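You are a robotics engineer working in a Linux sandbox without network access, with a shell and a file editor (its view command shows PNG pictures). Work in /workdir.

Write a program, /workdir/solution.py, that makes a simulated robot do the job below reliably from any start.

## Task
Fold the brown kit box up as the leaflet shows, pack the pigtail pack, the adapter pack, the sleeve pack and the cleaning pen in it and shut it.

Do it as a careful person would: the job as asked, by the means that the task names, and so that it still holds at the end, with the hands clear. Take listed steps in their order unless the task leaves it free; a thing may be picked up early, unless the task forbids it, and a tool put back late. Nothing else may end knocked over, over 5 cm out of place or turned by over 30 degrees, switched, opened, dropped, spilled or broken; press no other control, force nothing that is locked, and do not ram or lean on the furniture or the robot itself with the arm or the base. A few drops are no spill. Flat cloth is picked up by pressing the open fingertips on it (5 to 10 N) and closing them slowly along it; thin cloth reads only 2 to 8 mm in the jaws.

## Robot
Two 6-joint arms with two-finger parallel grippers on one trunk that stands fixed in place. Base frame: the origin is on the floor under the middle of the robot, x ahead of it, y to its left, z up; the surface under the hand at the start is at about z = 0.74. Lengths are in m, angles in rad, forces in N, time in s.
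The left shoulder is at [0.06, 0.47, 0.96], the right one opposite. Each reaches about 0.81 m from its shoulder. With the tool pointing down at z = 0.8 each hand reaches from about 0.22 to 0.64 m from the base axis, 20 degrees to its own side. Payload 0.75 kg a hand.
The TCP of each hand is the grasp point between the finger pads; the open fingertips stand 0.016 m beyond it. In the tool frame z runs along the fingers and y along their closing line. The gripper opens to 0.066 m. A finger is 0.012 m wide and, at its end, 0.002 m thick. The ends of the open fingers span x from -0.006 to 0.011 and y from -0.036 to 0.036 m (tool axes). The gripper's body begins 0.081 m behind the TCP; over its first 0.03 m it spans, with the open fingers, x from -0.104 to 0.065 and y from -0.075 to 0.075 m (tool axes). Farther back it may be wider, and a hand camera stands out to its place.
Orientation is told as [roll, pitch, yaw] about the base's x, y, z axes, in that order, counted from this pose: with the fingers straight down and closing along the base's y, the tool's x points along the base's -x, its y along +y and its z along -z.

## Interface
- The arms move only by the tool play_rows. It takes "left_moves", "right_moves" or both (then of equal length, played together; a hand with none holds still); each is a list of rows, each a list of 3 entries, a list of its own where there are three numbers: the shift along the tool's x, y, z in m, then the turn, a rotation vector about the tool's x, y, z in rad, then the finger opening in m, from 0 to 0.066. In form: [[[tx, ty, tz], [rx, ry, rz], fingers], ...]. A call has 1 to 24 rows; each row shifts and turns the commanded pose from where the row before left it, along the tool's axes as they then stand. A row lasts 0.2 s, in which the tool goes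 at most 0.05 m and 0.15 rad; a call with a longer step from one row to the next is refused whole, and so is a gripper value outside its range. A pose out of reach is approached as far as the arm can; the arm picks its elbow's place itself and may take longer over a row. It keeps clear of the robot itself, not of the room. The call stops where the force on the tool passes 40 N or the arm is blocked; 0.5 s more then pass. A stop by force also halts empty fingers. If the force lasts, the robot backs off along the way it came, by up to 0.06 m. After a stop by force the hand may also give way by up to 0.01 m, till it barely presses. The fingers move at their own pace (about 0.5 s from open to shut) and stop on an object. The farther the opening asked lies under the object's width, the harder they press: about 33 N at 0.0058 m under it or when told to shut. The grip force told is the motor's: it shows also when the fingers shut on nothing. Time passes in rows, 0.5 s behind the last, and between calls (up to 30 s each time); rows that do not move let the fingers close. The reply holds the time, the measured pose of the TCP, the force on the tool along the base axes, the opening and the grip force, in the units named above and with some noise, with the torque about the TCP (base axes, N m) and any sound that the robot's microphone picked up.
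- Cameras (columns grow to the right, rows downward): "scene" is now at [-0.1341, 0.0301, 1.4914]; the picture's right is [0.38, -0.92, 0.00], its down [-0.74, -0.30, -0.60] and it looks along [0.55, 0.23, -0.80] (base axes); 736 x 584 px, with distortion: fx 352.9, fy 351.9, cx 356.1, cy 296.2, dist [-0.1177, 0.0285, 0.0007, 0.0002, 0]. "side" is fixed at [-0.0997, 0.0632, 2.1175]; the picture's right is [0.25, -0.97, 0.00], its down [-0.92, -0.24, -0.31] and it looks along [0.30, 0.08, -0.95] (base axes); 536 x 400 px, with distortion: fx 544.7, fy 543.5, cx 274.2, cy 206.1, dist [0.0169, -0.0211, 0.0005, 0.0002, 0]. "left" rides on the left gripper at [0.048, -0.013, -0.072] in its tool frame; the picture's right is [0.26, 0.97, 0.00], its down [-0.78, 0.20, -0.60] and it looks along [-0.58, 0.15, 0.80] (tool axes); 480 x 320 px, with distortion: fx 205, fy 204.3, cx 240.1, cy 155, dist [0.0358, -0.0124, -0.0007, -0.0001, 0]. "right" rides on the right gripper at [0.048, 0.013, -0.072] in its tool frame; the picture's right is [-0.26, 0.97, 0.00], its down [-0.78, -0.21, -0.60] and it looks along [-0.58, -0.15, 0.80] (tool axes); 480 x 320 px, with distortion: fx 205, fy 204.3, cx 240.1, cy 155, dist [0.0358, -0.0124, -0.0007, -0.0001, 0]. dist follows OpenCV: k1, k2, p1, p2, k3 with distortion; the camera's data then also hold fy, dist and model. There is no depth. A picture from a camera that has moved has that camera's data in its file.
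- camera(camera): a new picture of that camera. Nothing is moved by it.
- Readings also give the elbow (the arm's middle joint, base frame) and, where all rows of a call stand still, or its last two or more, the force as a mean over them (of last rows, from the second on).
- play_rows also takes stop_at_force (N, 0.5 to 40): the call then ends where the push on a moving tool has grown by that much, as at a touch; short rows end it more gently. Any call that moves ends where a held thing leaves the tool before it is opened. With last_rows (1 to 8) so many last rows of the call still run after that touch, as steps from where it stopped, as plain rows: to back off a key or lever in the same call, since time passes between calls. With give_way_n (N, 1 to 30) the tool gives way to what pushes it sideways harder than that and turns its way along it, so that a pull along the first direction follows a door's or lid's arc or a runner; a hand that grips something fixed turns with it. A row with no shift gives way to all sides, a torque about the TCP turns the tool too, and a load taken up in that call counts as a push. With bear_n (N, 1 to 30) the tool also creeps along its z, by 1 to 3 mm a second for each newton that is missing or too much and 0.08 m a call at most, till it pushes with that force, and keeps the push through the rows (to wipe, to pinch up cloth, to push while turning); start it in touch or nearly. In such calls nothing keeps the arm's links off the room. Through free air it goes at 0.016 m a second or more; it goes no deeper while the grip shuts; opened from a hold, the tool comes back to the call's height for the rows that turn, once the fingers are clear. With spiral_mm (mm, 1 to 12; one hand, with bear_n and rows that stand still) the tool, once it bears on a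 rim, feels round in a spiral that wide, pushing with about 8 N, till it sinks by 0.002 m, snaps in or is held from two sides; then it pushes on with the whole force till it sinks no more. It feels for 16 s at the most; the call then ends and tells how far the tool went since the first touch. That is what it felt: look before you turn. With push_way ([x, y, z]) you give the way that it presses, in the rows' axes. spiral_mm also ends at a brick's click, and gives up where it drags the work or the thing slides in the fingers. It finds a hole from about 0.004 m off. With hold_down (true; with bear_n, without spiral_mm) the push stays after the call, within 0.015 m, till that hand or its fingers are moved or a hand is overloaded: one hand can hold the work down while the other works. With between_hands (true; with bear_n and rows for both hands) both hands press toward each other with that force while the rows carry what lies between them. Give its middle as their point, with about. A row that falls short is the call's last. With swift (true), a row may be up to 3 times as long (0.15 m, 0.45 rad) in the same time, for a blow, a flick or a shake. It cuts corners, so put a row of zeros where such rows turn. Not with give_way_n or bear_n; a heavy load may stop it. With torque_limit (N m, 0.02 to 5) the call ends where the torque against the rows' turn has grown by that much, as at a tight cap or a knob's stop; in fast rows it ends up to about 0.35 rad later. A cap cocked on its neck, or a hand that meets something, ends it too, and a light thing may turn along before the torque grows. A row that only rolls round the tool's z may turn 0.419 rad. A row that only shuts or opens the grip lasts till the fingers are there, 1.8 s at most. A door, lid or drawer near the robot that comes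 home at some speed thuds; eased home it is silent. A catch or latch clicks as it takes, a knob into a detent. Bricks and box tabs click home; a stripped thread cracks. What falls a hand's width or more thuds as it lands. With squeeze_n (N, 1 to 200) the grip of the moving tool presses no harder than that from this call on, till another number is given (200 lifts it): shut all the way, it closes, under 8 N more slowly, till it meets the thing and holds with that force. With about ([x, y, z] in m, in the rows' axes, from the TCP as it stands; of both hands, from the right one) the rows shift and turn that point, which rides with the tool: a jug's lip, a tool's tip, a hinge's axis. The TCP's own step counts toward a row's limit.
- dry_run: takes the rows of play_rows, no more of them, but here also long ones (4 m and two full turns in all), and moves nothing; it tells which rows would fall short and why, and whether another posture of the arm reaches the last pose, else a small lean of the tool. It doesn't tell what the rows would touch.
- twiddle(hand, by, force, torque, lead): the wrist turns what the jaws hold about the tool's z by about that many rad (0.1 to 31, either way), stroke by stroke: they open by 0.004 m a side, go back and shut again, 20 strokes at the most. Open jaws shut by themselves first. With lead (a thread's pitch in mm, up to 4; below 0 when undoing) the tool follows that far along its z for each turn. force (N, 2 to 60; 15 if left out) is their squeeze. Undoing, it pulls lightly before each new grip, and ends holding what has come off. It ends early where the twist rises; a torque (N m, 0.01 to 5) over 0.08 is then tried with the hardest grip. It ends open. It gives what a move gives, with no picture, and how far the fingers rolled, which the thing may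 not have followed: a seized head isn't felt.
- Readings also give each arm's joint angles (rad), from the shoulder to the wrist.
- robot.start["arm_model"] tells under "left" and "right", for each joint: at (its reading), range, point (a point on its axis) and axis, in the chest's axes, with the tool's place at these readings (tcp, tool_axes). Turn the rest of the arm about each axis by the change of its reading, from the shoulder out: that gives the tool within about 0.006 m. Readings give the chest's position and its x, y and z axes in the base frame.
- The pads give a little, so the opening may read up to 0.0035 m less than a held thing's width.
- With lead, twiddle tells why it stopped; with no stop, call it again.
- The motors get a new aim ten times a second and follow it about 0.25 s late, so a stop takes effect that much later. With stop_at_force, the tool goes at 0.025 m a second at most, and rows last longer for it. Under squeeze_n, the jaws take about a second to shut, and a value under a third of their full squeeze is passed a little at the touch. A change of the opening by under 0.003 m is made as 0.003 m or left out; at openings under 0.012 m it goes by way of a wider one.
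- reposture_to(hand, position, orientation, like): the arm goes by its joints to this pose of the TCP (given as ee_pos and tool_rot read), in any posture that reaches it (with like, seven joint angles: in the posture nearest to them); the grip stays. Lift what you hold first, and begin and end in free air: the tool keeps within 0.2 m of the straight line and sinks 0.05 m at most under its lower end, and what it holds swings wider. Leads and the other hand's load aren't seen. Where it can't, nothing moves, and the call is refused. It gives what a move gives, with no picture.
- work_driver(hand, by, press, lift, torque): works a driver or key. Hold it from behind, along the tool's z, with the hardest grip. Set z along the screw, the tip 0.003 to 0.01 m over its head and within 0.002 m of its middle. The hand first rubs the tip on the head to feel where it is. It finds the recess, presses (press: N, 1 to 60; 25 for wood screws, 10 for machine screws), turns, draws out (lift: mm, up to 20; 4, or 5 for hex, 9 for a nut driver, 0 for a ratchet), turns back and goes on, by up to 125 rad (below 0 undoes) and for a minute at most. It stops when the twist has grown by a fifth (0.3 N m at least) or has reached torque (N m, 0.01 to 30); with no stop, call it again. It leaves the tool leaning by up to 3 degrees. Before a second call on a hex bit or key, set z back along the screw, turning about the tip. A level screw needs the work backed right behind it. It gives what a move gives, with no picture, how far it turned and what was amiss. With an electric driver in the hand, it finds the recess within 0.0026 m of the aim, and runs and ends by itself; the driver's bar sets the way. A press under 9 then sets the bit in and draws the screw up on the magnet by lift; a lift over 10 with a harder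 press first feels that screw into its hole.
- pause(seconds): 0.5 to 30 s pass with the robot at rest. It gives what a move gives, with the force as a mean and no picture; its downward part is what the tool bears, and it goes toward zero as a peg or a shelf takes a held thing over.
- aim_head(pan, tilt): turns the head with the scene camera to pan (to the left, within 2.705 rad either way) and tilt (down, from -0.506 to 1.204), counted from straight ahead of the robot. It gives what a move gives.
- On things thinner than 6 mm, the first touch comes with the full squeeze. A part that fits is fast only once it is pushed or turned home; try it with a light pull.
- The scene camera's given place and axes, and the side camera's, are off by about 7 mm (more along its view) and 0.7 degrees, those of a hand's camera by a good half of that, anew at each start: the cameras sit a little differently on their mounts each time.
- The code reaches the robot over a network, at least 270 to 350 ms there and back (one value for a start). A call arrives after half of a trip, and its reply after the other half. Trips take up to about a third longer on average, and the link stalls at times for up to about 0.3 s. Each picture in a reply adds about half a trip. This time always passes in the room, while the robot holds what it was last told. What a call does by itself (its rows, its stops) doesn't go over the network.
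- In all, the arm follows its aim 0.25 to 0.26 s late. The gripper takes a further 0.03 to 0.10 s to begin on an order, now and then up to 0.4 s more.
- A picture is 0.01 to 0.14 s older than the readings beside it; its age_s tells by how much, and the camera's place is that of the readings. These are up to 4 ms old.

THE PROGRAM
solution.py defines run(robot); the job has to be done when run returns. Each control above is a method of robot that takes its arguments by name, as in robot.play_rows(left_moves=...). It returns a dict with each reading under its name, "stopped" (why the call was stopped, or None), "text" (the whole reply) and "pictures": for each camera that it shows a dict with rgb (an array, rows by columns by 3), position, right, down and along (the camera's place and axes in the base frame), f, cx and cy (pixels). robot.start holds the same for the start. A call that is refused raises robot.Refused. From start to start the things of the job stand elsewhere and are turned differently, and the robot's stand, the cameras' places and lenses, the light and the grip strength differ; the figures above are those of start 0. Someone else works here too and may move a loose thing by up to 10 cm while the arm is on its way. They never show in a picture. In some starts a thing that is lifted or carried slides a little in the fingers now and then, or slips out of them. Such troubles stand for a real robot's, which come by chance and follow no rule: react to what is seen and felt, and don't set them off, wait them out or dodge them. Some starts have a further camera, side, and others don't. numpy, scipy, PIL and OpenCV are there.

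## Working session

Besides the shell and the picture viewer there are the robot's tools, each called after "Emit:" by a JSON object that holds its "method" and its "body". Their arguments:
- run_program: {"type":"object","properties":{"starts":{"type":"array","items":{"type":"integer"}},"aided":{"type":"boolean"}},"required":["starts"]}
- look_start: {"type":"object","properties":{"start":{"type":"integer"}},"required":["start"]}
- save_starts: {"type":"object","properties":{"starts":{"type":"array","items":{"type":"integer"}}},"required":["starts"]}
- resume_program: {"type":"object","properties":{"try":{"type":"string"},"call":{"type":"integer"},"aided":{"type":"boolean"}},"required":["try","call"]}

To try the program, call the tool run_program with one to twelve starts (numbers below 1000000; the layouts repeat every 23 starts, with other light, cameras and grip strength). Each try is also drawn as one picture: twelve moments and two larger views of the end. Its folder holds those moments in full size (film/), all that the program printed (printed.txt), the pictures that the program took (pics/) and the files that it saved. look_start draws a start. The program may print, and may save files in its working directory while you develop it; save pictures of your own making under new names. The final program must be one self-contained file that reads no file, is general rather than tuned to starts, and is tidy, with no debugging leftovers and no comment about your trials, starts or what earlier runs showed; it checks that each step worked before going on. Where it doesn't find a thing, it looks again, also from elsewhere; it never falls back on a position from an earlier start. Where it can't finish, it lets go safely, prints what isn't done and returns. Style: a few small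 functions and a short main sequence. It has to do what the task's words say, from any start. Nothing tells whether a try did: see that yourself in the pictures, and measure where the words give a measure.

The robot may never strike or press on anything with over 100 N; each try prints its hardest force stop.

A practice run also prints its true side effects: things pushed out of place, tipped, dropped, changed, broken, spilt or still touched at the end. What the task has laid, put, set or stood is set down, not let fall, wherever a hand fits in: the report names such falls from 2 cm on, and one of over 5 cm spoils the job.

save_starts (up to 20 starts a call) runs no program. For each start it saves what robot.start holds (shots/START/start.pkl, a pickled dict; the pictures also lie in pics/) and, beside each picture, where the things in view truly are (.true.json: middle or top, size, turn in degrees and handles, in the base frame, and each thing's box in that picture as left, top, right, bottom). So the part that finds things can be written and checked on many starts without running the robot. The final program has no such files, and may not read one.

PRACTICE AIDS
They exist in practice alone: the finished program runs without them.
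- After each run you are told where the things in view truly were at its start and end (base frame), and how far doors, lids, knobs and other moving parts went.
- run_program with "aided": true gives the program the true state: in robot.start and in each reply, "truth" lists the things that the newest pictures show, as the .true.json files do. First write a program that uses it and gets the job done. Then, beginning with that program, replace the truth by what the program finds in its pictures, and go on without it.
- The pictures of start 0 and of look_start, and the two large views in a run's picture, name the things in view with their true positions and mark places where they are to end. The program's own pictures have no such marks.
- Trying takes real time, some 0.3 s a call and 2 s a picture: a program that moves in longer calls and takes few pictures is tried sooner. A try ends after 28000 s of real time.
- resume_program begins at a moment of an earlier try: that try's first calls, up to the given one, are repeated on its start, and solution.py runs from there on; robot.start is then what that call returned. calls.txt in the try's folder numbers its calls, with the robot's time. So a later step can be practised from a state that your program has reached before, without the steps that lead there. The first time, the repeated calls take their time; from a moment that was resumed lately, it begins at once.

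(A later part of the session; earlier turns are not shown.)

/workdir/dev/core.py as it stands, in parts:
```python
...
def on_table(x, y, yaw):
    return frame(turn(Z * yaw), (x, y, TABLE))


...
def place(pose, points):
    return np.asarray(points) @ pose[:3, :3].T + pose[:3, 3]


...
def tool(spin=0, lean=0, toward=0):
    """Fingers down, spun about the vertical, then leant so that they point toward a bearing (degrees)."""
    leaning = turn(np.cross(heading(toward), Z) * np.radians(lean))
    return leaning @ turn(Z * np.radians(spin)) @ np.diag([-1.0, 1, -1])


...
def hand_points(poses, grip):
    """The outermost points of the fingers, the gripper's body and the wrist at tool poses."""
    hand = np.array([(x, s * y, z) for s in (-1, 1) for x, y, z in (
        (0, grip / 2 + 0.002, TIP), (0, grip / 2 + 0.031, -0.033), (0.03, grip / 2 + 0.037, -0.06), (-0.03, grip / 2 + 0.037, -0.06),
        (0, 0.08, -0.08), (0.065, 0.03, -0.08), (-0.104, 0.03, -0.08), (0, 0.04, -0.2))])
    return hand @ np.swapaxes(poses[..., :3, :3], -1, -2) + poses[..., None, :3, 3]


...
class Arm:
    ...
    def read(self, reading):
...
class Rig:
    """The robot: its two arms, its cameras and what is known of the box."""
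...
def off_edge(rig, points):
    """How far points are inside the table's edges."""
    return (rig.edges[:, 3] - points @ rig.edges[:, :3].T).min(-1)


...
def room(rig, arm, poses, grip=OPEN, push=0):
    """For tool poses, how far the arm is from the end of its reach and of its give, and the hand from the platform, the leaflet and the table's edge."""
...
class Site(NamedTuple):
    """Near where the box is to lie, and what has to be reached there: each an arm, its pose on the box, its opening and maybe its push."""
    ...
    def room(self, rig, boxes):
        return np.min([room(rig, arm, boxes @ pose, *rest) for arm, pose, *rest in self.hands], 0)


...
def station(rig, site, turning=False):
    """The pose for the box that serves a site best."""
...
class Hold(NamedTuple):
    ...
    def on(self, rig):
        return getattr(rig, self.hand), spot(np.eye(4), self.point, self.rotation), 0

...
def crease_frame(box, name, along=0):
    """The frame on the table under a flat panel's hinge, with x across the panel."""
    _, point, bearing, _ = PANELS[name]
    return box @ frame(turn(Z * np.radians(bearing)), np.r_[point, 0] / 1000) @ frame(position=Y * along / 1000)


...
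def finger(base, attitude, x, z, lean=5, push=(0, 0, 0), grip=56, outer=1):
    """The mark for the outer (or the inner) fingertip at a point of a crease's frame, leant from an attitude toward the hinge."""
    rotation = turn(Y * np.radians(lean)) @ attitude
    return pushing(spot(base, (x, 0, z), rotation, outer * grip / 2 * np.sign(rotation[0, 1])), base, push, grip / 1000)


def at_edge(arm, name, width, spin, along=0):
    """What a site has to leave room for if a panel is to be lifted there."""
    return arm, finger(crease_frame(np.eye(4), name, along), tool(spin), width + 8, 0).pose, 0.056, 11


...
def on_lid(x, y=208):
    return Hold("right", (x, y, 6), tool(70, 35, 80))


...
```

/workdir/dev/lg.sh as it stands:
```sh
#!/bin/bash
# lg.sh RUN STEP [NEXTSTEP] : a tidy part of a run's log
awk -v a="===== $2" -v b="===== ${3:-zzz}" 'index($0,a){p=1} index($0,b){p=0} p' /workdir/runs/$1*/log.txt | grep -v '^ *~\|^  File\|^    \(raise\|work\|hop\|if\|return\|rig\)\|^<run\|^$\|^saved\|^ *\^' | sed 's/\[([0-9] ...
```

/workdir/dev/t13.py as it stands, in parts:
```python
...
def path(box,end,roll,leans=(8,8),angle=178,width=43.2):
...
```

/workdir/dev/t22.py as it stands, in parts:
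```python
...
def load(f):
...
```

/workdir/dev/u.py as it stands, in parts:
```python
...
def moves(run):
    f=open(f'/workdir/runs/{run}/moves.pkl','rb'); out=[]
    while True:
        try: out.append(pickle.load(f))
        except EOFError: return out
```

```bash
cd /workdir/dev; cat > t50.py <<'E'
import sys,json,numpy as np
sys.path.insert(0,'/workdir/dev'); import u
G={'__name__':'s'}; exec(compile(open('/workdir/dev/core.py').read(),'core','exec'),G); globals().update({k:v for k,v in G.items() if k!='__name__'})
G['debug']=print
lay=json.load(open('lay.json')); leaf=json.load(open('leaf.json')); edge=json.load(open('edge.json'))
for s in sys.argv[1:]:
    class Robot:
        start=u.start(int(s))
    rig=Rig(Robot()); rig.box=on_table(.425,-.08,np.radians(10)); rig.leaflet=on_table(*leaf[s]); rig.edges=np.array(edge[s])
    rig.folds.update({'far side':90,'near side':90,'front wall':90,'wall top':90,'inner wall':90,'flap':59,'far wing':95,'far front ear':90,'near front ear':90,'far back ear':90,'near back ear':90})
    print(s,rig.edges.round(3))
    holder=on_lid(35)
    A=at_edge(rig.left,'near wing',43,-90,-10)
    B=(rig.left,finger(crease_frame(np.eye(4),'near wing',-22),tool(-90,12,90),53.2,3,8).pose,0.056)
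    for hands in ([A,holder.on(rig)],[A,B,holder.on(rig)]):
        site=Site(.403,-.125,hands); b=station(rig,site,True)
        print([round(float(room(rig,h[0],b@h[1],*h[2:])),3) for h in (A,B,holder.on(rig))], off_edge(rig,place(b,[(x*.0915,y*.0915,0) for x in(-1,1) for y in(-1,1)])).round(3))
    b=on_table(.459,-.139,np.radians(22.4)); print(hand_points(b@B[1],.056).round(3))
E
python3 t50.py 4 0 | head -70
```

```text
4 [[-0.755 -0.656  0.    -0.154]
 [-0.737 -0.676  0.    -0.142]
 [-0.719 -0.695  0.    -0.133]
 [-0.719 -0.695  0.    -0.129]
 [-0.719 -0.695  0.    -0.125]
 [-0.719 -0.695  0.    -0.117]
 [-0.719 -0.695  0.    -0.113]
 [-0.701 -0.713  0.    -0.121]
 [-0.701 -0.713  0.    -0.117]
 [-0.701 -0.713  0.    -0.113]
 [-0.701 -0.713  0.    -0.109]
 [-0.701 -0.713  0.    -0.105]
 [-0.701 -0.713  0.    -0.101]
 [-0.682 -0.731  0.    -0.108]
 [-0.682 -0.731  0.    -0.104]
 [-0.682 -0.731  0.    -0.1  ]
 [-0.682 -0.731  0.    -0.092]
 [-0.682 -0.731  0.    -0.088]
 [-0.663 -0.749  0.    -0.095]
 [-0.663 -0.749  0.    -0.091]
 [-0.663 -0.749  0.    -0.079]
 [-0.663 -0.749  0.    -0.075]
 [-0.643 -0.766  0.    -0.082]
 [-0.643 -0.766  0.    -0.078]
 [-0.643 -0.766  0.    -0.066]
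 [-0.643 -0.766  0.    -0.062]
 [-0.623 -0.783  0.    -0.068]
 [ 0.574 -0.819  0.     0.712]
 [ 0.574 -0.819  0.     0.72 ]
 [ 0.595 -0.804  0.     0.72 ]
 [ 0.595 -0.804  0.     0.724]
 [ 0.616 -0.788  0.     0.728]
 [ 0.616 -0.788  0.     0.732]
 [ 0.636 -0.772  0.     0.736]
 [ 0.636 -0.772  0.     0.74 ]
 [ 0.656 -0.755  0.     0.739]
 [ 0.656 -0.755  0.     0.743]
 [ 0.656 -0.755  0.     0.747]
 [ 0.676 -0.737  0.     0.747]
 [ 0.676 -0.737  0.     0.751]
 [ 0.676 -0.737  0.     0.755]
 [ 0.695 -0.719  0.     0.754]
 [ 0.695 -0.719  0.     0.758]
 [ 0.713 -0.701  0.     0.601]
 [-0.    -1.    -0.     1.   ]]
station 0.403 -0.125 [ 0.468 -0.135] 20.0 0.007
[0.012, -0.003, 0.007] [-0.011  0.058  0.05   0.215]
station 0.403 -0.125 [ 0.478 -0.145] 20.0 0.007
[0.009, 0.007, 0.007] [-0.011  0.059  0.036  0.201]
[[0.28  0.076 0.751]
 [0.297 0.094 0.804]
 [0.307 0.073 0.837]
 [0.286 0.128 0.824]
 [0.306 0.109 0.852]
 [0.283 0.03  0.858]
 [0.225 0.185 0.824]
 [0.245 0.11  0.963]
 [0.226 0.054 0.743]
 [0.189 0.05  0.787]
 [0.188 0.024 0.819]
 [0.167 0.079 0.806]
 [0.16  0.048 0.83 ]
 [0.228 0.008 0.85 ]
 [0.17  0.162 0.815]
 [0.172 0.08  0.952]]
0 [[-0.044 -0.999  0.     0.23 ]
 [-0.044 -0.999  0.     0.234]
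 [-0.017 -1.     0.     0.237]
 [-0.017 -1.     0.     0.241]
 [-0.017 -1.     0.     0.245]
```

```bash
cd /workdir; W=220 dev/lg.sh 127_start372 far_side near_side | head -70; grep -n "other arm" runs/127_start372/*.txt | cut -c1-400 | head; grep -l "other arm" runs/12[2-7]_*/log.txt
```

```text
===== far_side
station 0.345 0.195 [0.275 0.105] 30.0 0.021
station 0.345 0.195 [0.34  0.005] 15.0 -0.069
station 0.345 0.195 [0.275 0.105] 30.0 0.021
located [0.271 0.1  ] 32.6 {}  
   pressed right 20 12.0 [ 0.3  0.  25.6]
station 0.345 0.195 [0.275 0.105] 30.0 0.021
station 0.345 0.195 [0.295 0.105] 33.0 0.019
station 0.345 0.195 [0.275 0.105] 30.0 0.021
station 0.345 0.195 [0.295 0.105] 33.0 0.019
located [0.274 0.102] 32.5 {}  
 250 seated gf 7.6 shift -1.2  [52  2  1] [-7  3  5] F [17 -3  0] w58.7 
 253 lifted gf 0.1  [ 6 -4 36] [-49   0  41] F [ 1 -8 -6] w55.4 
located [0.28  0.103] 33.7 {}  
   pressed right 20 11.7 [ 5.6  5.8 23.4]
station 0.345 0.195 [0.265 0.175] 34.0 0.027
   lag right [0. 0. 3.] [0.265 0.175] 34.0
located [0.263 0.171] 37.3 {}  
   pressed right 20 12.0 [ 5.5 10.8 20.9]
station 0.345 0.195 [0.28  0.175] 37.0 0.008
   lag right [-4.  1. -0.] [0.28  0.175] 37.0
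   out of step right [-0.0034 -0.0059 -0.0293]
   STOP 292.9 stopped in row 1 (right hand): the force on the tool passed its limit at 40 N
FAILED raise the far side the right hand was stopped on its way: stopped in row 1 (right hand): the force on the tool passed its limit at 40 N
station 0.345 0.195 [0.275 0.105] 30.0 0.021
station 0.345 0.195 [0.34  0.005] 15.0 -0.069
station 0.345 0.195 [0.275 0.105] 30.0 0.021
located [0.278 0.173] 39.6 {}  
   pressed right 20 12.0 [-1.2  2.6 22. ]
station 0.345 0.195 [0.275 0.105] 30.0 0.021
station 0.345 0.195 [0.28  0.165] 40.0 0.008
station 0.345 0.195 [0.275 0.105] 30.0 0.021
station 0.345 0.195 [0.28  0.165] 40.0 0.008
located [0.277 0.172] 39.8 {}  
   pressed left 14 9.0 [-3.1  0.8 15.9]
   lag right [-1.  2. -0.] [0.275 0.105] 30.0
   lag left [-2.  1.  0.] [0.275 0.105] 30.0
located [0.277 0.106] 31.5 {}  
   pressed right 20 12.0 [ 3.2  4.1 24. ]
station 0.345 0.195 [0.275 0.105] 30.0 0.021
station 0.345 0.195 [0.285 0.105] 31.0 0.02
station 0.345 0.195 [0.275 0.105] 30.0 0.021
station 0.345 0.195 [0.285 0.105] 31.0 0.02
located [0.28  0.108] 31.2 {}  
 367 seated gf 7.0 shift -7.1  [46  0  0] [-12   1   6] F [17 -9  2] w58.4 
 370 lifted gf 2.3  [22  1 38] [-34   1  43] F [ 8 -6 -4] w56.8 
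 373 set  [64  0 13] [ 9  0 18] F [-1 -1  2] w55.9 
located [0.277 0.106] 30.6 {}  
 379 upright gf 1.5  [-14   2  40] [-70   2  47] F [ 6 -6 -1] w56.8 
 381 folded gf 0.6  [-29   2  30] [-85   2  38] F [2 2 9] w56.4 
 389 far side  [ 92 215 323] [140 243 323] F [ 2 -4  2] w55.9 
runs/127_start372/log.txt:140:   STOP 292.9 stopped in row 1 (right hand): the force on the tool passed its limit at 40 N (the readings are from after the stop) (hand on the other arm); the commanded pose is now the measured one
runs/127_start372/log.txt:141:FAILED raise the far side the right hand was stopped on its way: stopped in row 1 (right hand): the force on the tool passed its limit at 40 N (the readings are from after the stop) (hand on the other arm); the commanded pose is now the measured one ^^^^^^^^^^^^^^^^^^^^^^^^^^^^^
runs/127_start372/log.txt:144:<run_path>.Failed: the right hand was stopped on its way: stopped in row 1 (right hand): the force on the tool passed its limit at 40 N (the readings are from after the stop) (hand on the other arm); the commanded pose is now the measured one
runs/127_start372/printed.txt:1:Could not raise the far side: the right hand was stopped on its way: stopped in row 1 (right hand): the force on the tool passed its limit at 40 N (the readings are from after the stop) (hand on the other arm); the commanded pose is now the measured one.
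runs/127_start372/log.txt
```

```bash
cd /workdir; W=220 dev/lg.sh 127_start349 clear_table place | head -70; W=200 dev/lg.sh 127_start303 lock_front pack | head -90
```

```text
===== clear_table
station 0.345 0.195 [0.285 0.105] 30.0 0.02
station 0.345 0.195 [ 0.335 -0.025] -5.0 -0.002
station 0.399 0.195 [0.384 0.035] 30.0 -0.004
station 0.399 0.195 [0.389 0.035] 30.0 0.013
station 0.345 0.195 [0.285 0.105] 30.0 0.02
station 0.399 0.195 [0.389 0.035] 30.0 0.013
station 0.36 0.19 [0.38 0.  ] 20.0 0.008
   cle [(0.66, array([ 0.445, -0.157, -1.272]))]
   ada [(0.7, array([ 0.544, -0.001,  0.025]))]
   pig [(0.72, array([ 0.598,  0.163, -0.414])), (0.7, array([ 0.596,  0.162, -0.394]))]
   sle [(0.52, array([ 0.567, -0.153, -1.112])), (0.2, array([ 0.475, -0.294, -0.753]))]
items {'cle': array([ 0.445, -0.157, -1.272]), 'ada': array([ 0.544, -0.001,  0.025]), 'pig': array([ 0.598,  0.163, -0.414]), 'sle': array([ 0.567, -0.153, -1.112])}
   spots cleaning pen [(array([ 0.545, -0.255,  0.785]), np.float64(-0.001)), (array([ 0.59 , -0.21 ,  0.785]), np.float64(-0.003))]
   spots adapter pack [(array([ 0.53 , -0.255,  0.785]), np.float64(-0.007)), (array([ 0.53 , -0.255,  2.356]), np.float64(-0.011))]
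   spots sleeve pack [(array([ 0.59 , -0.165,  1.571]), np.float64(0.003)), (array([ 0.59 , -0.165,  2.356]), np.float64(0.001))]
blocking [(np.float64(-0.104), 'cleaning pen'), (np.float64(-0.075), 'adapter pack'), (np.float64(-0.004), 'sleeve pack')] [('cleaning pen', array([ 0.545, -0.255])), ('adapter pack', array([ 0.53 , -0.255])), ('sleeve p
   cle [(0.69, array([ 0.448, -0.162, -1.201]))]
   ada []
   pig [(0.38, array([0.601, 0.141, 1.192]))]
   sle [(0.57, array([ 0.564, -0.154, -1.092])), (0.11, array([ 0.547, -0.106, -1.381]))]
  78 at item  [-1 20  7] [ -1 -18   7] F [-1  1  3] w38.0 
  82 gripped  [ 0 10  6] [ 0 -8  6] F [ 1 -4  3] w17.3 
located [0.27 0.1 ] 32.6 {}  
  89 put  [  41 -455    6] [  38 -438    6] F [-8  1  6] w17.3 
   cle [(0.6, array([ 0.545, -0.249,  0.753]))]
   ada [(0.69, array([ 0.545, -0.001, -0.015]))]
   pig [(0.71, array([ 0.598,  0.161, -0.434])), (0.23, array([ 0.287, -0.166, -0.902]))]
   sle [(0.53, array([ 0.567, -0.154, -1.112])), (0.31, array([ 0.5  , -0.293,  0.793]))]
items {'cle': array([ 0.545, -0.249,  0.753]), 'ada': array([ 0.545, -0.001, -0.015]), 'pig': array([ 0.598,  0.161, -0.434]), 'sle': array([ 0.567, -0.154, -1.112])}
   spots adapter pack [(array([0.62 , 0.24 , 0.785]), np.float64(-0.001)), (array([ 0.515, -0.255,  2.356]), np.float64(-0.017))]
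   spots sleeve pack [(array([ 0.59 , -0.165,  2.356]), np.float64(0.001)), (array([ 0.59 , -0.15 ,  2.356]), np.float64(-0.002))]
blocking [(np.float64(-0.073), 'adapter pack'), (np.float64(-0.004), 'sleeve pack')] [('adapter pack', array([0.62, 0.24])), ('sleeve pack', array([ 0.59 , -0.165]))]
   cle []
   ada [(0.81, array([0.552, 0.001, 0.005]))]
   pig [(0.3, array([0.58 , 0.154, 1.042])), (0.22, array([ 0.618,  0.175, -0.384]))]
   sle [(0.47, array([ 0.571, -0.156, -1.112])), (0.05, array([0.56 , 0.12 , 1.381]))]
FAILED make room the left hand does not reach [0.544 0.003 0.761] 
station 0.345 0.195 [0.285 0.105] 30.0 0.02
station 0.345 0.195 [ 0.335 -0.025] -5.0 -0.002
station 0.399 0.195 [0.384 0.035] 30.0 -0.004
station 0.399 0.195 [0.389 0.035] 30.0 0.013
station 0.345 0.195 [0.285 0.105] 30.0 0.02
station 0.399 0.195 [0.389 0.035] 30.0 0.013
station 0.36 0.19 [0.38 0.  ] 20.0 0.008
   cle [(0.61, array([ 0.545, -0.249,  0.753]))]
   ada [(0.7, array([ 0.546, -0.001, -0.015]))]
   pig [(0.71, array([ 0.598,  0.162, -0.414])), (0.22, array([ 0.274, -0.156, -0.873]))]
   sle [(0.53, array([ 0.567, -0.153, -1.112])), (0.31, array([ 0.5  , -0.293,  0.793]))]
items {'cle': array([ 0.545, -0.249,  0.753]), 'ada': array([ 0.546, -0.001, -0.015]), 'pig': array([ 0.598,  0.162, -0.414]), 'sle': array([ 0.567, -0.153, -1.112])}
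   spots adapter pack [(array([0.62 , 0.24 , 0.785]), np.float64(-0.001)), (array([ 0.515, -0.255,  2.356]), np.float64(-0.017))]
   spots sleeve pack [(array([ 0.59 , -0.165,  2.356]), np.float64(0.001)), (array([ 0.59 , -0.15 ,  2.356]), np.float64(-0.002))]
blocking [(np.float64(-0.073), 'adapter pack'), (np.float64(-0.004), 'sleeve pack')] [('adapter pack', array([0.62, 0.24])), ('sleeve pack', array([ 0.59 , -0.165]))]
   cle []
   ada [(0.82, array([ 0.55 , -0.003, -0.035]))]
   pig [(0.3, array([0.58 , 0.16 , 1.022])), (0.22, array([ 0.618,  0.175, -0.334]))]
   sle [(0.47, array([ 0.571, -0.154, -1.112])), (0.08, array([0.555, 0.12 , 1.032]))]
FAILED make room the left hand does not reach [0.542 0.    0.761] 
station 0.345 0.195 [0.285 0.105] 30.0 0.02
station 0.345 0.195 [ 0.335 -0.025] -5.0 -0.002
station 0.399 0.195 [0.384 0.035] 30.0 -0.004
station 0.399 0.195 [0.389 0.035] 30.0 0.013
station 0.345 0.195 [0.285 0.105] 30.0 0.02
station 0.399 0.195 [0.389 0.035] 30.0 0.013
station 0.36 0.19 [0.38 0.  ] 20.0 0.008
   cle [(0.61, array([ 0.544, -0.249,  0.753]))]
   ada [(0.69, array([ 0.544, -0.001,  0.025]))]
   pig [(0.72, array([ 0.598,  0.162, -0.414])), (0.21, array([ 0.287, -0.167, -0.882]))]
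   sle [(0.53, array([ 0.567, -0.154, -1.112])), (0.32, array([ 0.5  , -0.293,  0.793]))]
items {'cle': array([ 0.544, -0.249,  0.753]), 'ada': array([ 0.544, -0.001,  0.025]), 'pig': array([ 0.598,  0.162, -0.414]), 'sle': array([ 0.567, -0.154, -1.112])}
===== lock_front
located [ 0.374 -0.006] 21.7 {}  
station 0.36 0.19 [ 0.38 -0.01] 20.0 0.009
located [ 0.376 -0.007] 21.9 {}  
   pressed left 20 12.0 [ 5.8 -6.1 21.8]
station 0.36 0.19 [0.38 0.  ] 22.0 0.006
located [ 0.373 -0.004] 21.9 {'front wall': 0}  
located [ 0.373 -0.005] 21.9 {}  
 881 seated gf 3.5 shift -10.0  [32 -9 -1] [-17 -12  28] F [ 8 -3  1] w57.3 
 884 lifted gf 2.4  [ 13 -12  32] [-36 -14  60] F [  4  -1 -11] w57.0 
 888 set  [94  2 13] [46  2 40] F [1 1 3] w55.9 
located [ 0.376 -0.004] 22.6 {'front wall': 12}  
 899 raised  [-18 -87  43] [-18 -69  73] F [ 4 -4 -5] w34.8 
 901 pinned gf 6.8  [-17 -85  45] [-17 -76  58] F [-3 -1 17] w15.9 
 914 side  [-16 -89  43] [-16 -81  57] F [-3 -2 16] w15.9 
 927 side  [-15 -91  43] [-15 -82  56] F [-2 -2 15] w15.5 
 937 64  [21  1 48] [-19   2  30] F [-11  -2  10] w43.7 
   squeezed -2 0.0181 18.5
 945 eased gf 6.5  [ 44 -98  36] [ 45 -83  30] F [ 1 -3  8] w15.5 
 949 pressed  [-17 -90  35] [-17 -79  51] F [-2 -4 26] w19.6 
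   squeezed -2 0.0148 20.9
 956 eased gf 22.2  [ 44 -97  37] [ 44 -84  32] F [  3 -10  10] w14.4 
 959 pressed  [-17 -90  35] [-16 -79  52] F [-6 -6 33] w19.6 
   squeezed -2 0.0144 21.7
 967 eased gf 19.5  [ 44 -97  39] [ 44 -84  33] F [  3 -11  10] w14.1 
 970 pressed  [-17 -89  35] [-17 -78  51] F [-5 -5 33] w20.0 
 988 rolled  [ 20 376 323] [ 47 396 322] F [ 2 -3  1] w34.0 
located [0.381 0.012] 22.7 {'front wall': 60}  
FAILED lock the front wall the front wall does not stay up 
located [0.381 0.012] 22.6 {}  
station 0.36 0.19 [ 0.38 -0.01] 20.0 0.009
located [0.377 0.01 ] 21.7 {}  
   pressed left 20 11.5 [ 4.1 -3.1 21.7]
station 0.36 0.19 [0.38 0.  ] 22.0 0.006
located [0.375 0.013] 21.6 {'front wall': 58}  
located [0.374 0.013] 21.5 {'front wall': 58}  
1016 raised  [-17 -89  42] [-18 -71  72] F [ 2 -6 -5] w35.2 
1018 pinned gf 9.1  [-14 -89  44] [-15 -80  58] F [-1 -3 16] w16.6 
1032 side  [-15 -90  43] [-15 -81  57] F [-2 -2 16] w16.6 
1045 side  [-14 -91  42] [-14 -82  55] F [-1 -1 14] w16.3 
1054 64  [15 -1 36] [-27  -1  18] F [-18  -3   9] w44.8 
   squeezed -2 0.0178 16.7
1061 eased gf 5.0  [ 37 -99  26] [ 38 -82  19] F [-3 12  5] w18.5 
1064 pressed  [-17 -89  35] [-17 -78  51] F [-3 -3 24] w19.2 
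   squeezed -2 0.0181 22.0
1072 eased gf 9.2  [  36 -100   17] [ 37 -81  10] F [-2  8  5] w20.0 
1076 pressed  [-18 -88  34] [-18 -77  51] F [-2 -4 30] w20.4 
   squeezed -2 0.0192 20.8
1083 eased gf 7.1  [  35 -100   12] [ 36 -81   5] F [-1  2  7] w20.7 
1087 pressed  [-19 -88  34] [-19 -76  51] F [-3 -5 32] w20.0 
1105 rolled  [  7 344 321] [ 39 370 320] F [ 1 -2  1] w40.7 
located [0.37  0.024] 20.4 {'front wall': 92}  
```

```bash
cd /workdir; cat src/65_front.py; W=200 dev/lg.sh 127_start303 lock_front pack | tail -12; grep -c click runs/127_start303/calls.txt; ls runs/127_start303 | head -40
```

```text
# ---------------------------------------------------------------- the front wall

FLOOR = Hold("left", (0, 10, 6), tool(0, 30, -90))
TRAY = {"near side": 90, "far side": 90, "near front ear": 90, "far front ear": 90, "front wall": 90, "wall top": 90, "inner wall": 90}


def on_side(end, out=12):
    return spot(np.eye(4), (ENDS[end] * (91.5 + out), 30, 22), tool(90, 15, -90))


def front_site(rig):
    front = [(rig.right, finger(crease_frame(np.eye(4), "wall top"), tool(90), x, 0, lean).pose, 0.056) for x, lean in ((70, 52), (-40, 52))]
    return Site(0.36, 0.19, [FLOOR.on(rig), at_edge(rig.right, "wall top", 57, 90), *front, *((rig.left, on_side(end), OPEN) for end in ENDS)])


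def lift_inner_wall(rig):
    """Lift the inner wall till it stays ajar; the three panels in a row give way, so it takes a firm push."""
    for push in (7, 10, 12):
        bring(rig, front_site(rig), FLOOR, None if "wall top" in rig.folds else FRONT_END, 0.012)
        lift(rig, rig.right, "wall top", 57, tool(90), angle=48, push=push)
        rig.go(rig.right, finger(crease_frame(rig.box, "wall top"), tool(90), 80, 25, 52))
        locate(rig, {"wall top": 10}, {"wall top": 35})
        if rig.folds["wall top"] > 7:
            return
    raise Failed("the inner wall does not stay lifted")


def bend_root(rig):
    """Reach under the lifted inner wall and push its root over."""
    right = rig.right
    mark = partial(finger, crease_frame(rig.box, "wall top", -15), tool(90), lean=52)

    def at_root(a, force):
        radius = np.interp(a, (30, 115), (18, 23))
        return mark(radius * cos(a), radius * sin(a), push=(-force * sin(a), 0, force * cos(a)))

    work(rig, right, [mark(66, 4), mark(40, 4), mark(22, 7)], 8)
    snap(rig, 'under gf %.1f' % right.grip_force, right, mark.args[0])
    work(rig, right, [at_root(a, 9) for a in range(30, 101, 10)], 4, wait=1)
    snap(rig, 'root gf %.1f' % right.grip_force, right, mark.args[0])
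    work(rig, right, [at_root(100, 0), mark(15, 22), mark(60, 25)], 8)


def crease_wall_top(rig):
    """Lift the inner wall and push it over close to its root, so that the narrow wall top takes the fold."""
    left, right = rig.arms
    lift_inner_wall(rig)
    let_go(rig, left)
    rig.go(left, spot(rig.box, (20, -126, 16), tool(0, 42, -90)))
    press(rig, left, spot(rig.box, (20, -126, 5), tool(0, 42, -90)), 20)
    bend_root(rig)
    aside(rig, right)
    snap(rig, 'creased', left)
    locate(rig, *({"wall top": angle} for angle in (10, 35, 60)))
    require(rig.folds["wall top"] > 45, "the wall top is not creased")


def pin(rig, x=1.5, z=47, grip=13, push=(0, 0, 0)):
    """The mark for the right hand with one finger outside the upright front wall and the other over its top."""
    return finger(crease_frame(rig.box, "front wall", -15), tool(90), x, z, 58, push, grip)


def front_angle(rig):
    """Look how far the front wall stands up."""
    locate(rig, *({"front wall": angle} for angle in (0, 22, 48)))
    return rig.folds["front wall"]


def raise_front(rig):
    """Push the front wall upright, open the fingers over its top and pin that in their V."""
    right = rig.right

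    def mark(x, z, a=0):
        return finger(crease_frame(rig.box, "front wall", -15), tool(90), x, z, 50 + a / 11, (-a / 20, 0, 0), max(0, a - 56))

    if front_angle(rig) < 8:
        lift(rig, right, "front wall", 56, tool(90), -15, lean=30, clear=36)
    hop(rig, right, mark(95, 22).pose, 0, 100)
    require(front_angle(rig) >= 8, "the front wall does not stay lifted")
    arc = [mark(42 * cos(a) + 1.5 * sin(a), 1.5 + 42 * sin(a) - 1.5 * cos(a), a) for a in range(10, 91, 10)]
    work(rig, right, [mark(64, 4)] + arc, 8, wait=1)
    rig.folds["front wall"] = sprung_back(90)
    snap(rig, 'raised', right)
    work(rig, right, [pin(rig, 1.5, 44, 22, (-3, 0, 0)), pin(rig, push=(-2, 0, -9))], 5, wait=1)
    snap(rig, 'pinned gf %.1f' % right.grip_force, right)
    require(right.width < 0.02 and right.grip_force > 1.5, "the front wall is not pinned")


def pinch_side(rig, end):
    """Stand a side upright between the fingers, so that its ear drops behind the front wall."""
    left = rig.left
    turned = frame(tool(handy(left, rig.box @ on_side(end))) @ tool())
    hop(rig, left, rig.box @ on_side(end) @ turned, OPEN)
    work(rig, left, [Mark(rig.box @ on_side(end, 0) @ turned, grip=0)], 4, wait=3)
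    require(0.001 < left.width < 0.006, f"the {end} side is not between the fingers")
    set_grip(rig, left, 30)
    snap(rig, 'side', rig.right)


def roll_in(rig):
    """Roll the inner wall over the ears with one finger."""
    base = crease_frame(rig.box, "front wall", 45)

    def on_inner_wall(b, grip, force=3.5, gap=0):
        r = np.interp(b, (0, 60), (40, 44))
        x, z = -6.9 - r * cos(b) - (1.5 + gap) * sin(b), 54.5 - r * sin(b) + (1.5 + gap) * cos(b)
        return finger(base, tool(90), x, z, np.interp(b, (0, 60), (-30, -22)), (force * sin(b), 0, -force * cos(b) - 1), grip, -1)

    for _ in range(3):
        hop(rig, rig.left, on_inner_wall(0, 58, 0, 20).pose, 0.058, 100)
        if rig.move({rig.left: [on_inner_wall(b, 58) for b in (0, 15, 30, 45)] + [on_inner_wall(64, 44)]}, 0.006):
            rig.folds.update({"wall top": 40, "inner wall": 60})
            return snap(rig, '64', rig.left, base)
    raise Failed("the inner wall does not roll in")


def squeeze_wall(rig):
    """Squeeze the double wall shut; where its tabs stick on the floor, lifting it a little frees them."""
    left, pose = rig.left, rig.left.pose
    for up in (-2, 4, 8):
        work(rig, left, [Mark(pose, up * Z, 0.01)], 3, wait=3)
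        debug('   squeezed', up, left.width, left.grip_force)
        if left.width < 0.02:
            break
    work(rig, left, [Mark(pose, -3 * Z)], 3)
    require(left.width < 0.02, "the inner wall does not go in")
    work(rig, left, [Mark(left.pose, -4 * Z, left.width)], 3, wait=1)
    rig.box = rig.box @ frame(position=Y * (place(np.linalg.solve(rig.box, left.pose), Z * TIP)[1] + 0.0905))
    snap(rig, 'eased gf %.1f' % left.grip_force, left)


def click_in(rig):
    """Hold the double wall shut with the left hand and press its top with the right, till the tabs click into the floor."""
    right = rig.right
    for force in (20, 24, 24):
        work(rig, right, [pin(rig), pin(rig, 7, 43, 33)], 5)
        squeeze_wall(rig)
        work(rig, right, [pin(rig, z=44, grip=22, push=(-3, 0, 0)), pin(rig, push=(-3, 0, -force))], 5, wait=2)
        snap(rig, 'pressed', right)
        if "click" in rig.heard:
            break


def lock_front(rig):
    """Raise the front wall, roll the inner wall in and press its tabs into the floor."""
    settle(rig, front_site(rig), FLOOR, Hold("right", (0, 0, 6), tool(0, 15, 90)), 0.012)
    raise_front(rig)
    for end in ENDS:
        pinch_side(rig, end)
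    roll_in(rig)
    click_in(rig)
    withdraw(rig)
    snap(rig, 'rolled', rig.left)
    rig.folds.update(TRAY)
    locate(rig, {"front wall": 90}, {"front wall": 50})
    require(rig.folds["front wall"] > 75, "the front wall does not stay up")
    rig.folds.update(TRAY)
1054 64  [15 -1 36] [-27  -1  18] F [-18  -3   9] w44.8 
   squeezed -2 0.0178 16.7
1061 eased gf 5.0  [ 37 -99  26] [ 38 -82  19] F [-3 12  5] w18.5 
1064 pressed  [-17 -89  35] [-17 -78  51] F [-3 -3 24] w19.2 
   squeezed -2 0.0181 22.0
1072 eased gf 9.2  [  36 -100   17] [ 37 -81  10] F [-2  8  5] w20.0 
1076 pressed  [-18 -88  34] [-18 -77  51] F [-2 -4 30] w20.4 
   squeezed -2 0.0192 20.8
1083 eased gf 7.1  [  35 -100   12] [ 36 -81   5] F [-1  2  7] w20.7 
1087 pressed  [-19 -88  34] [-19 -76  51] F [-3 -5 32] w20.0 
1105 rolled  [  7 344 321] [ 39 370 320] F [ 1 -2  1] w40.7 
located [0.37  0.024] 20.4 {'front wall': 92}  
0
calls.txt
clear_table.pkl
crease.pkl
end.pkl
far_side.pkl
far_wing.pkl
film
film.png
fold_ears.pkl
fold_flap.pkl
lift_lid.pkl
lock_front.pkl
log.txt
looks.pkl
moves.pkl
near_side.pkl
near_wing.pkl
pack.pkl
pics
place.pkl
printed.txt
shut.pkl
solution.py
survey.pkl
```

```bash
cd /workdir; grep -n -i "click" runs/127_start303/log.txt | cut -c1-200 | head; cat runs/127_start303/printed.txt; python3 - <<'E'
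import pickle,glob
for d in sorted(glob.glob('/workdir/runs/12[67]_*')):
    f=open(d+'/moves.pkl','rb'); out=[]
    try:
        while 1: out.append(pickle.load(f))
    except EOFError: pass
    print(d[-12:],[(m['t'],[l for l in m['text'].split('\n') if 'click' in l][0][:60]) for m in out if 'click' in m['text']])
E
```

```text
Could not lock the front wall: the front wall does not stay up.
Could not fold the near wing: the left hand was stopped: None.
Could not fold the near wing: the left hand was stopped: None.
done
126_start186 [(648.6, 'heard: click, click')]
126_start187 [(646.8, 'heard: click, click')]
126_start189 [(938.2, 'heard: click, click')]
126_start190 [(784.8, 'heard: click, click')]
126_start191 [(667.2, 'heard: click, click')]
126_start192 [(716.7, 'heard: click, click')]
126_start193 [(730.0, 'heard: click, click')]
126_start194 [(720.1, 'heard: click, click')]
126_start195 [(665.4, 'heard: click, click')]
126_start196 [(643.4, 'heard: click, click')]
126_start257 []
126_start280 []
127_start197 [(778.1, 'heard: click, click')]
127_start200 [(789.9, 'heard: click, click')]
127_start205 [(663.4, 'heard: click, click')]
127_start219 [(653.0, 'heard: click, click')]
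127_start303 [(1089.5, 'heard: click, click')]
127_start326 []
127_start349 [(1088.2, 'heard: click, click')]
127_start372 [(1024.7, 'heard: click, click')]
```

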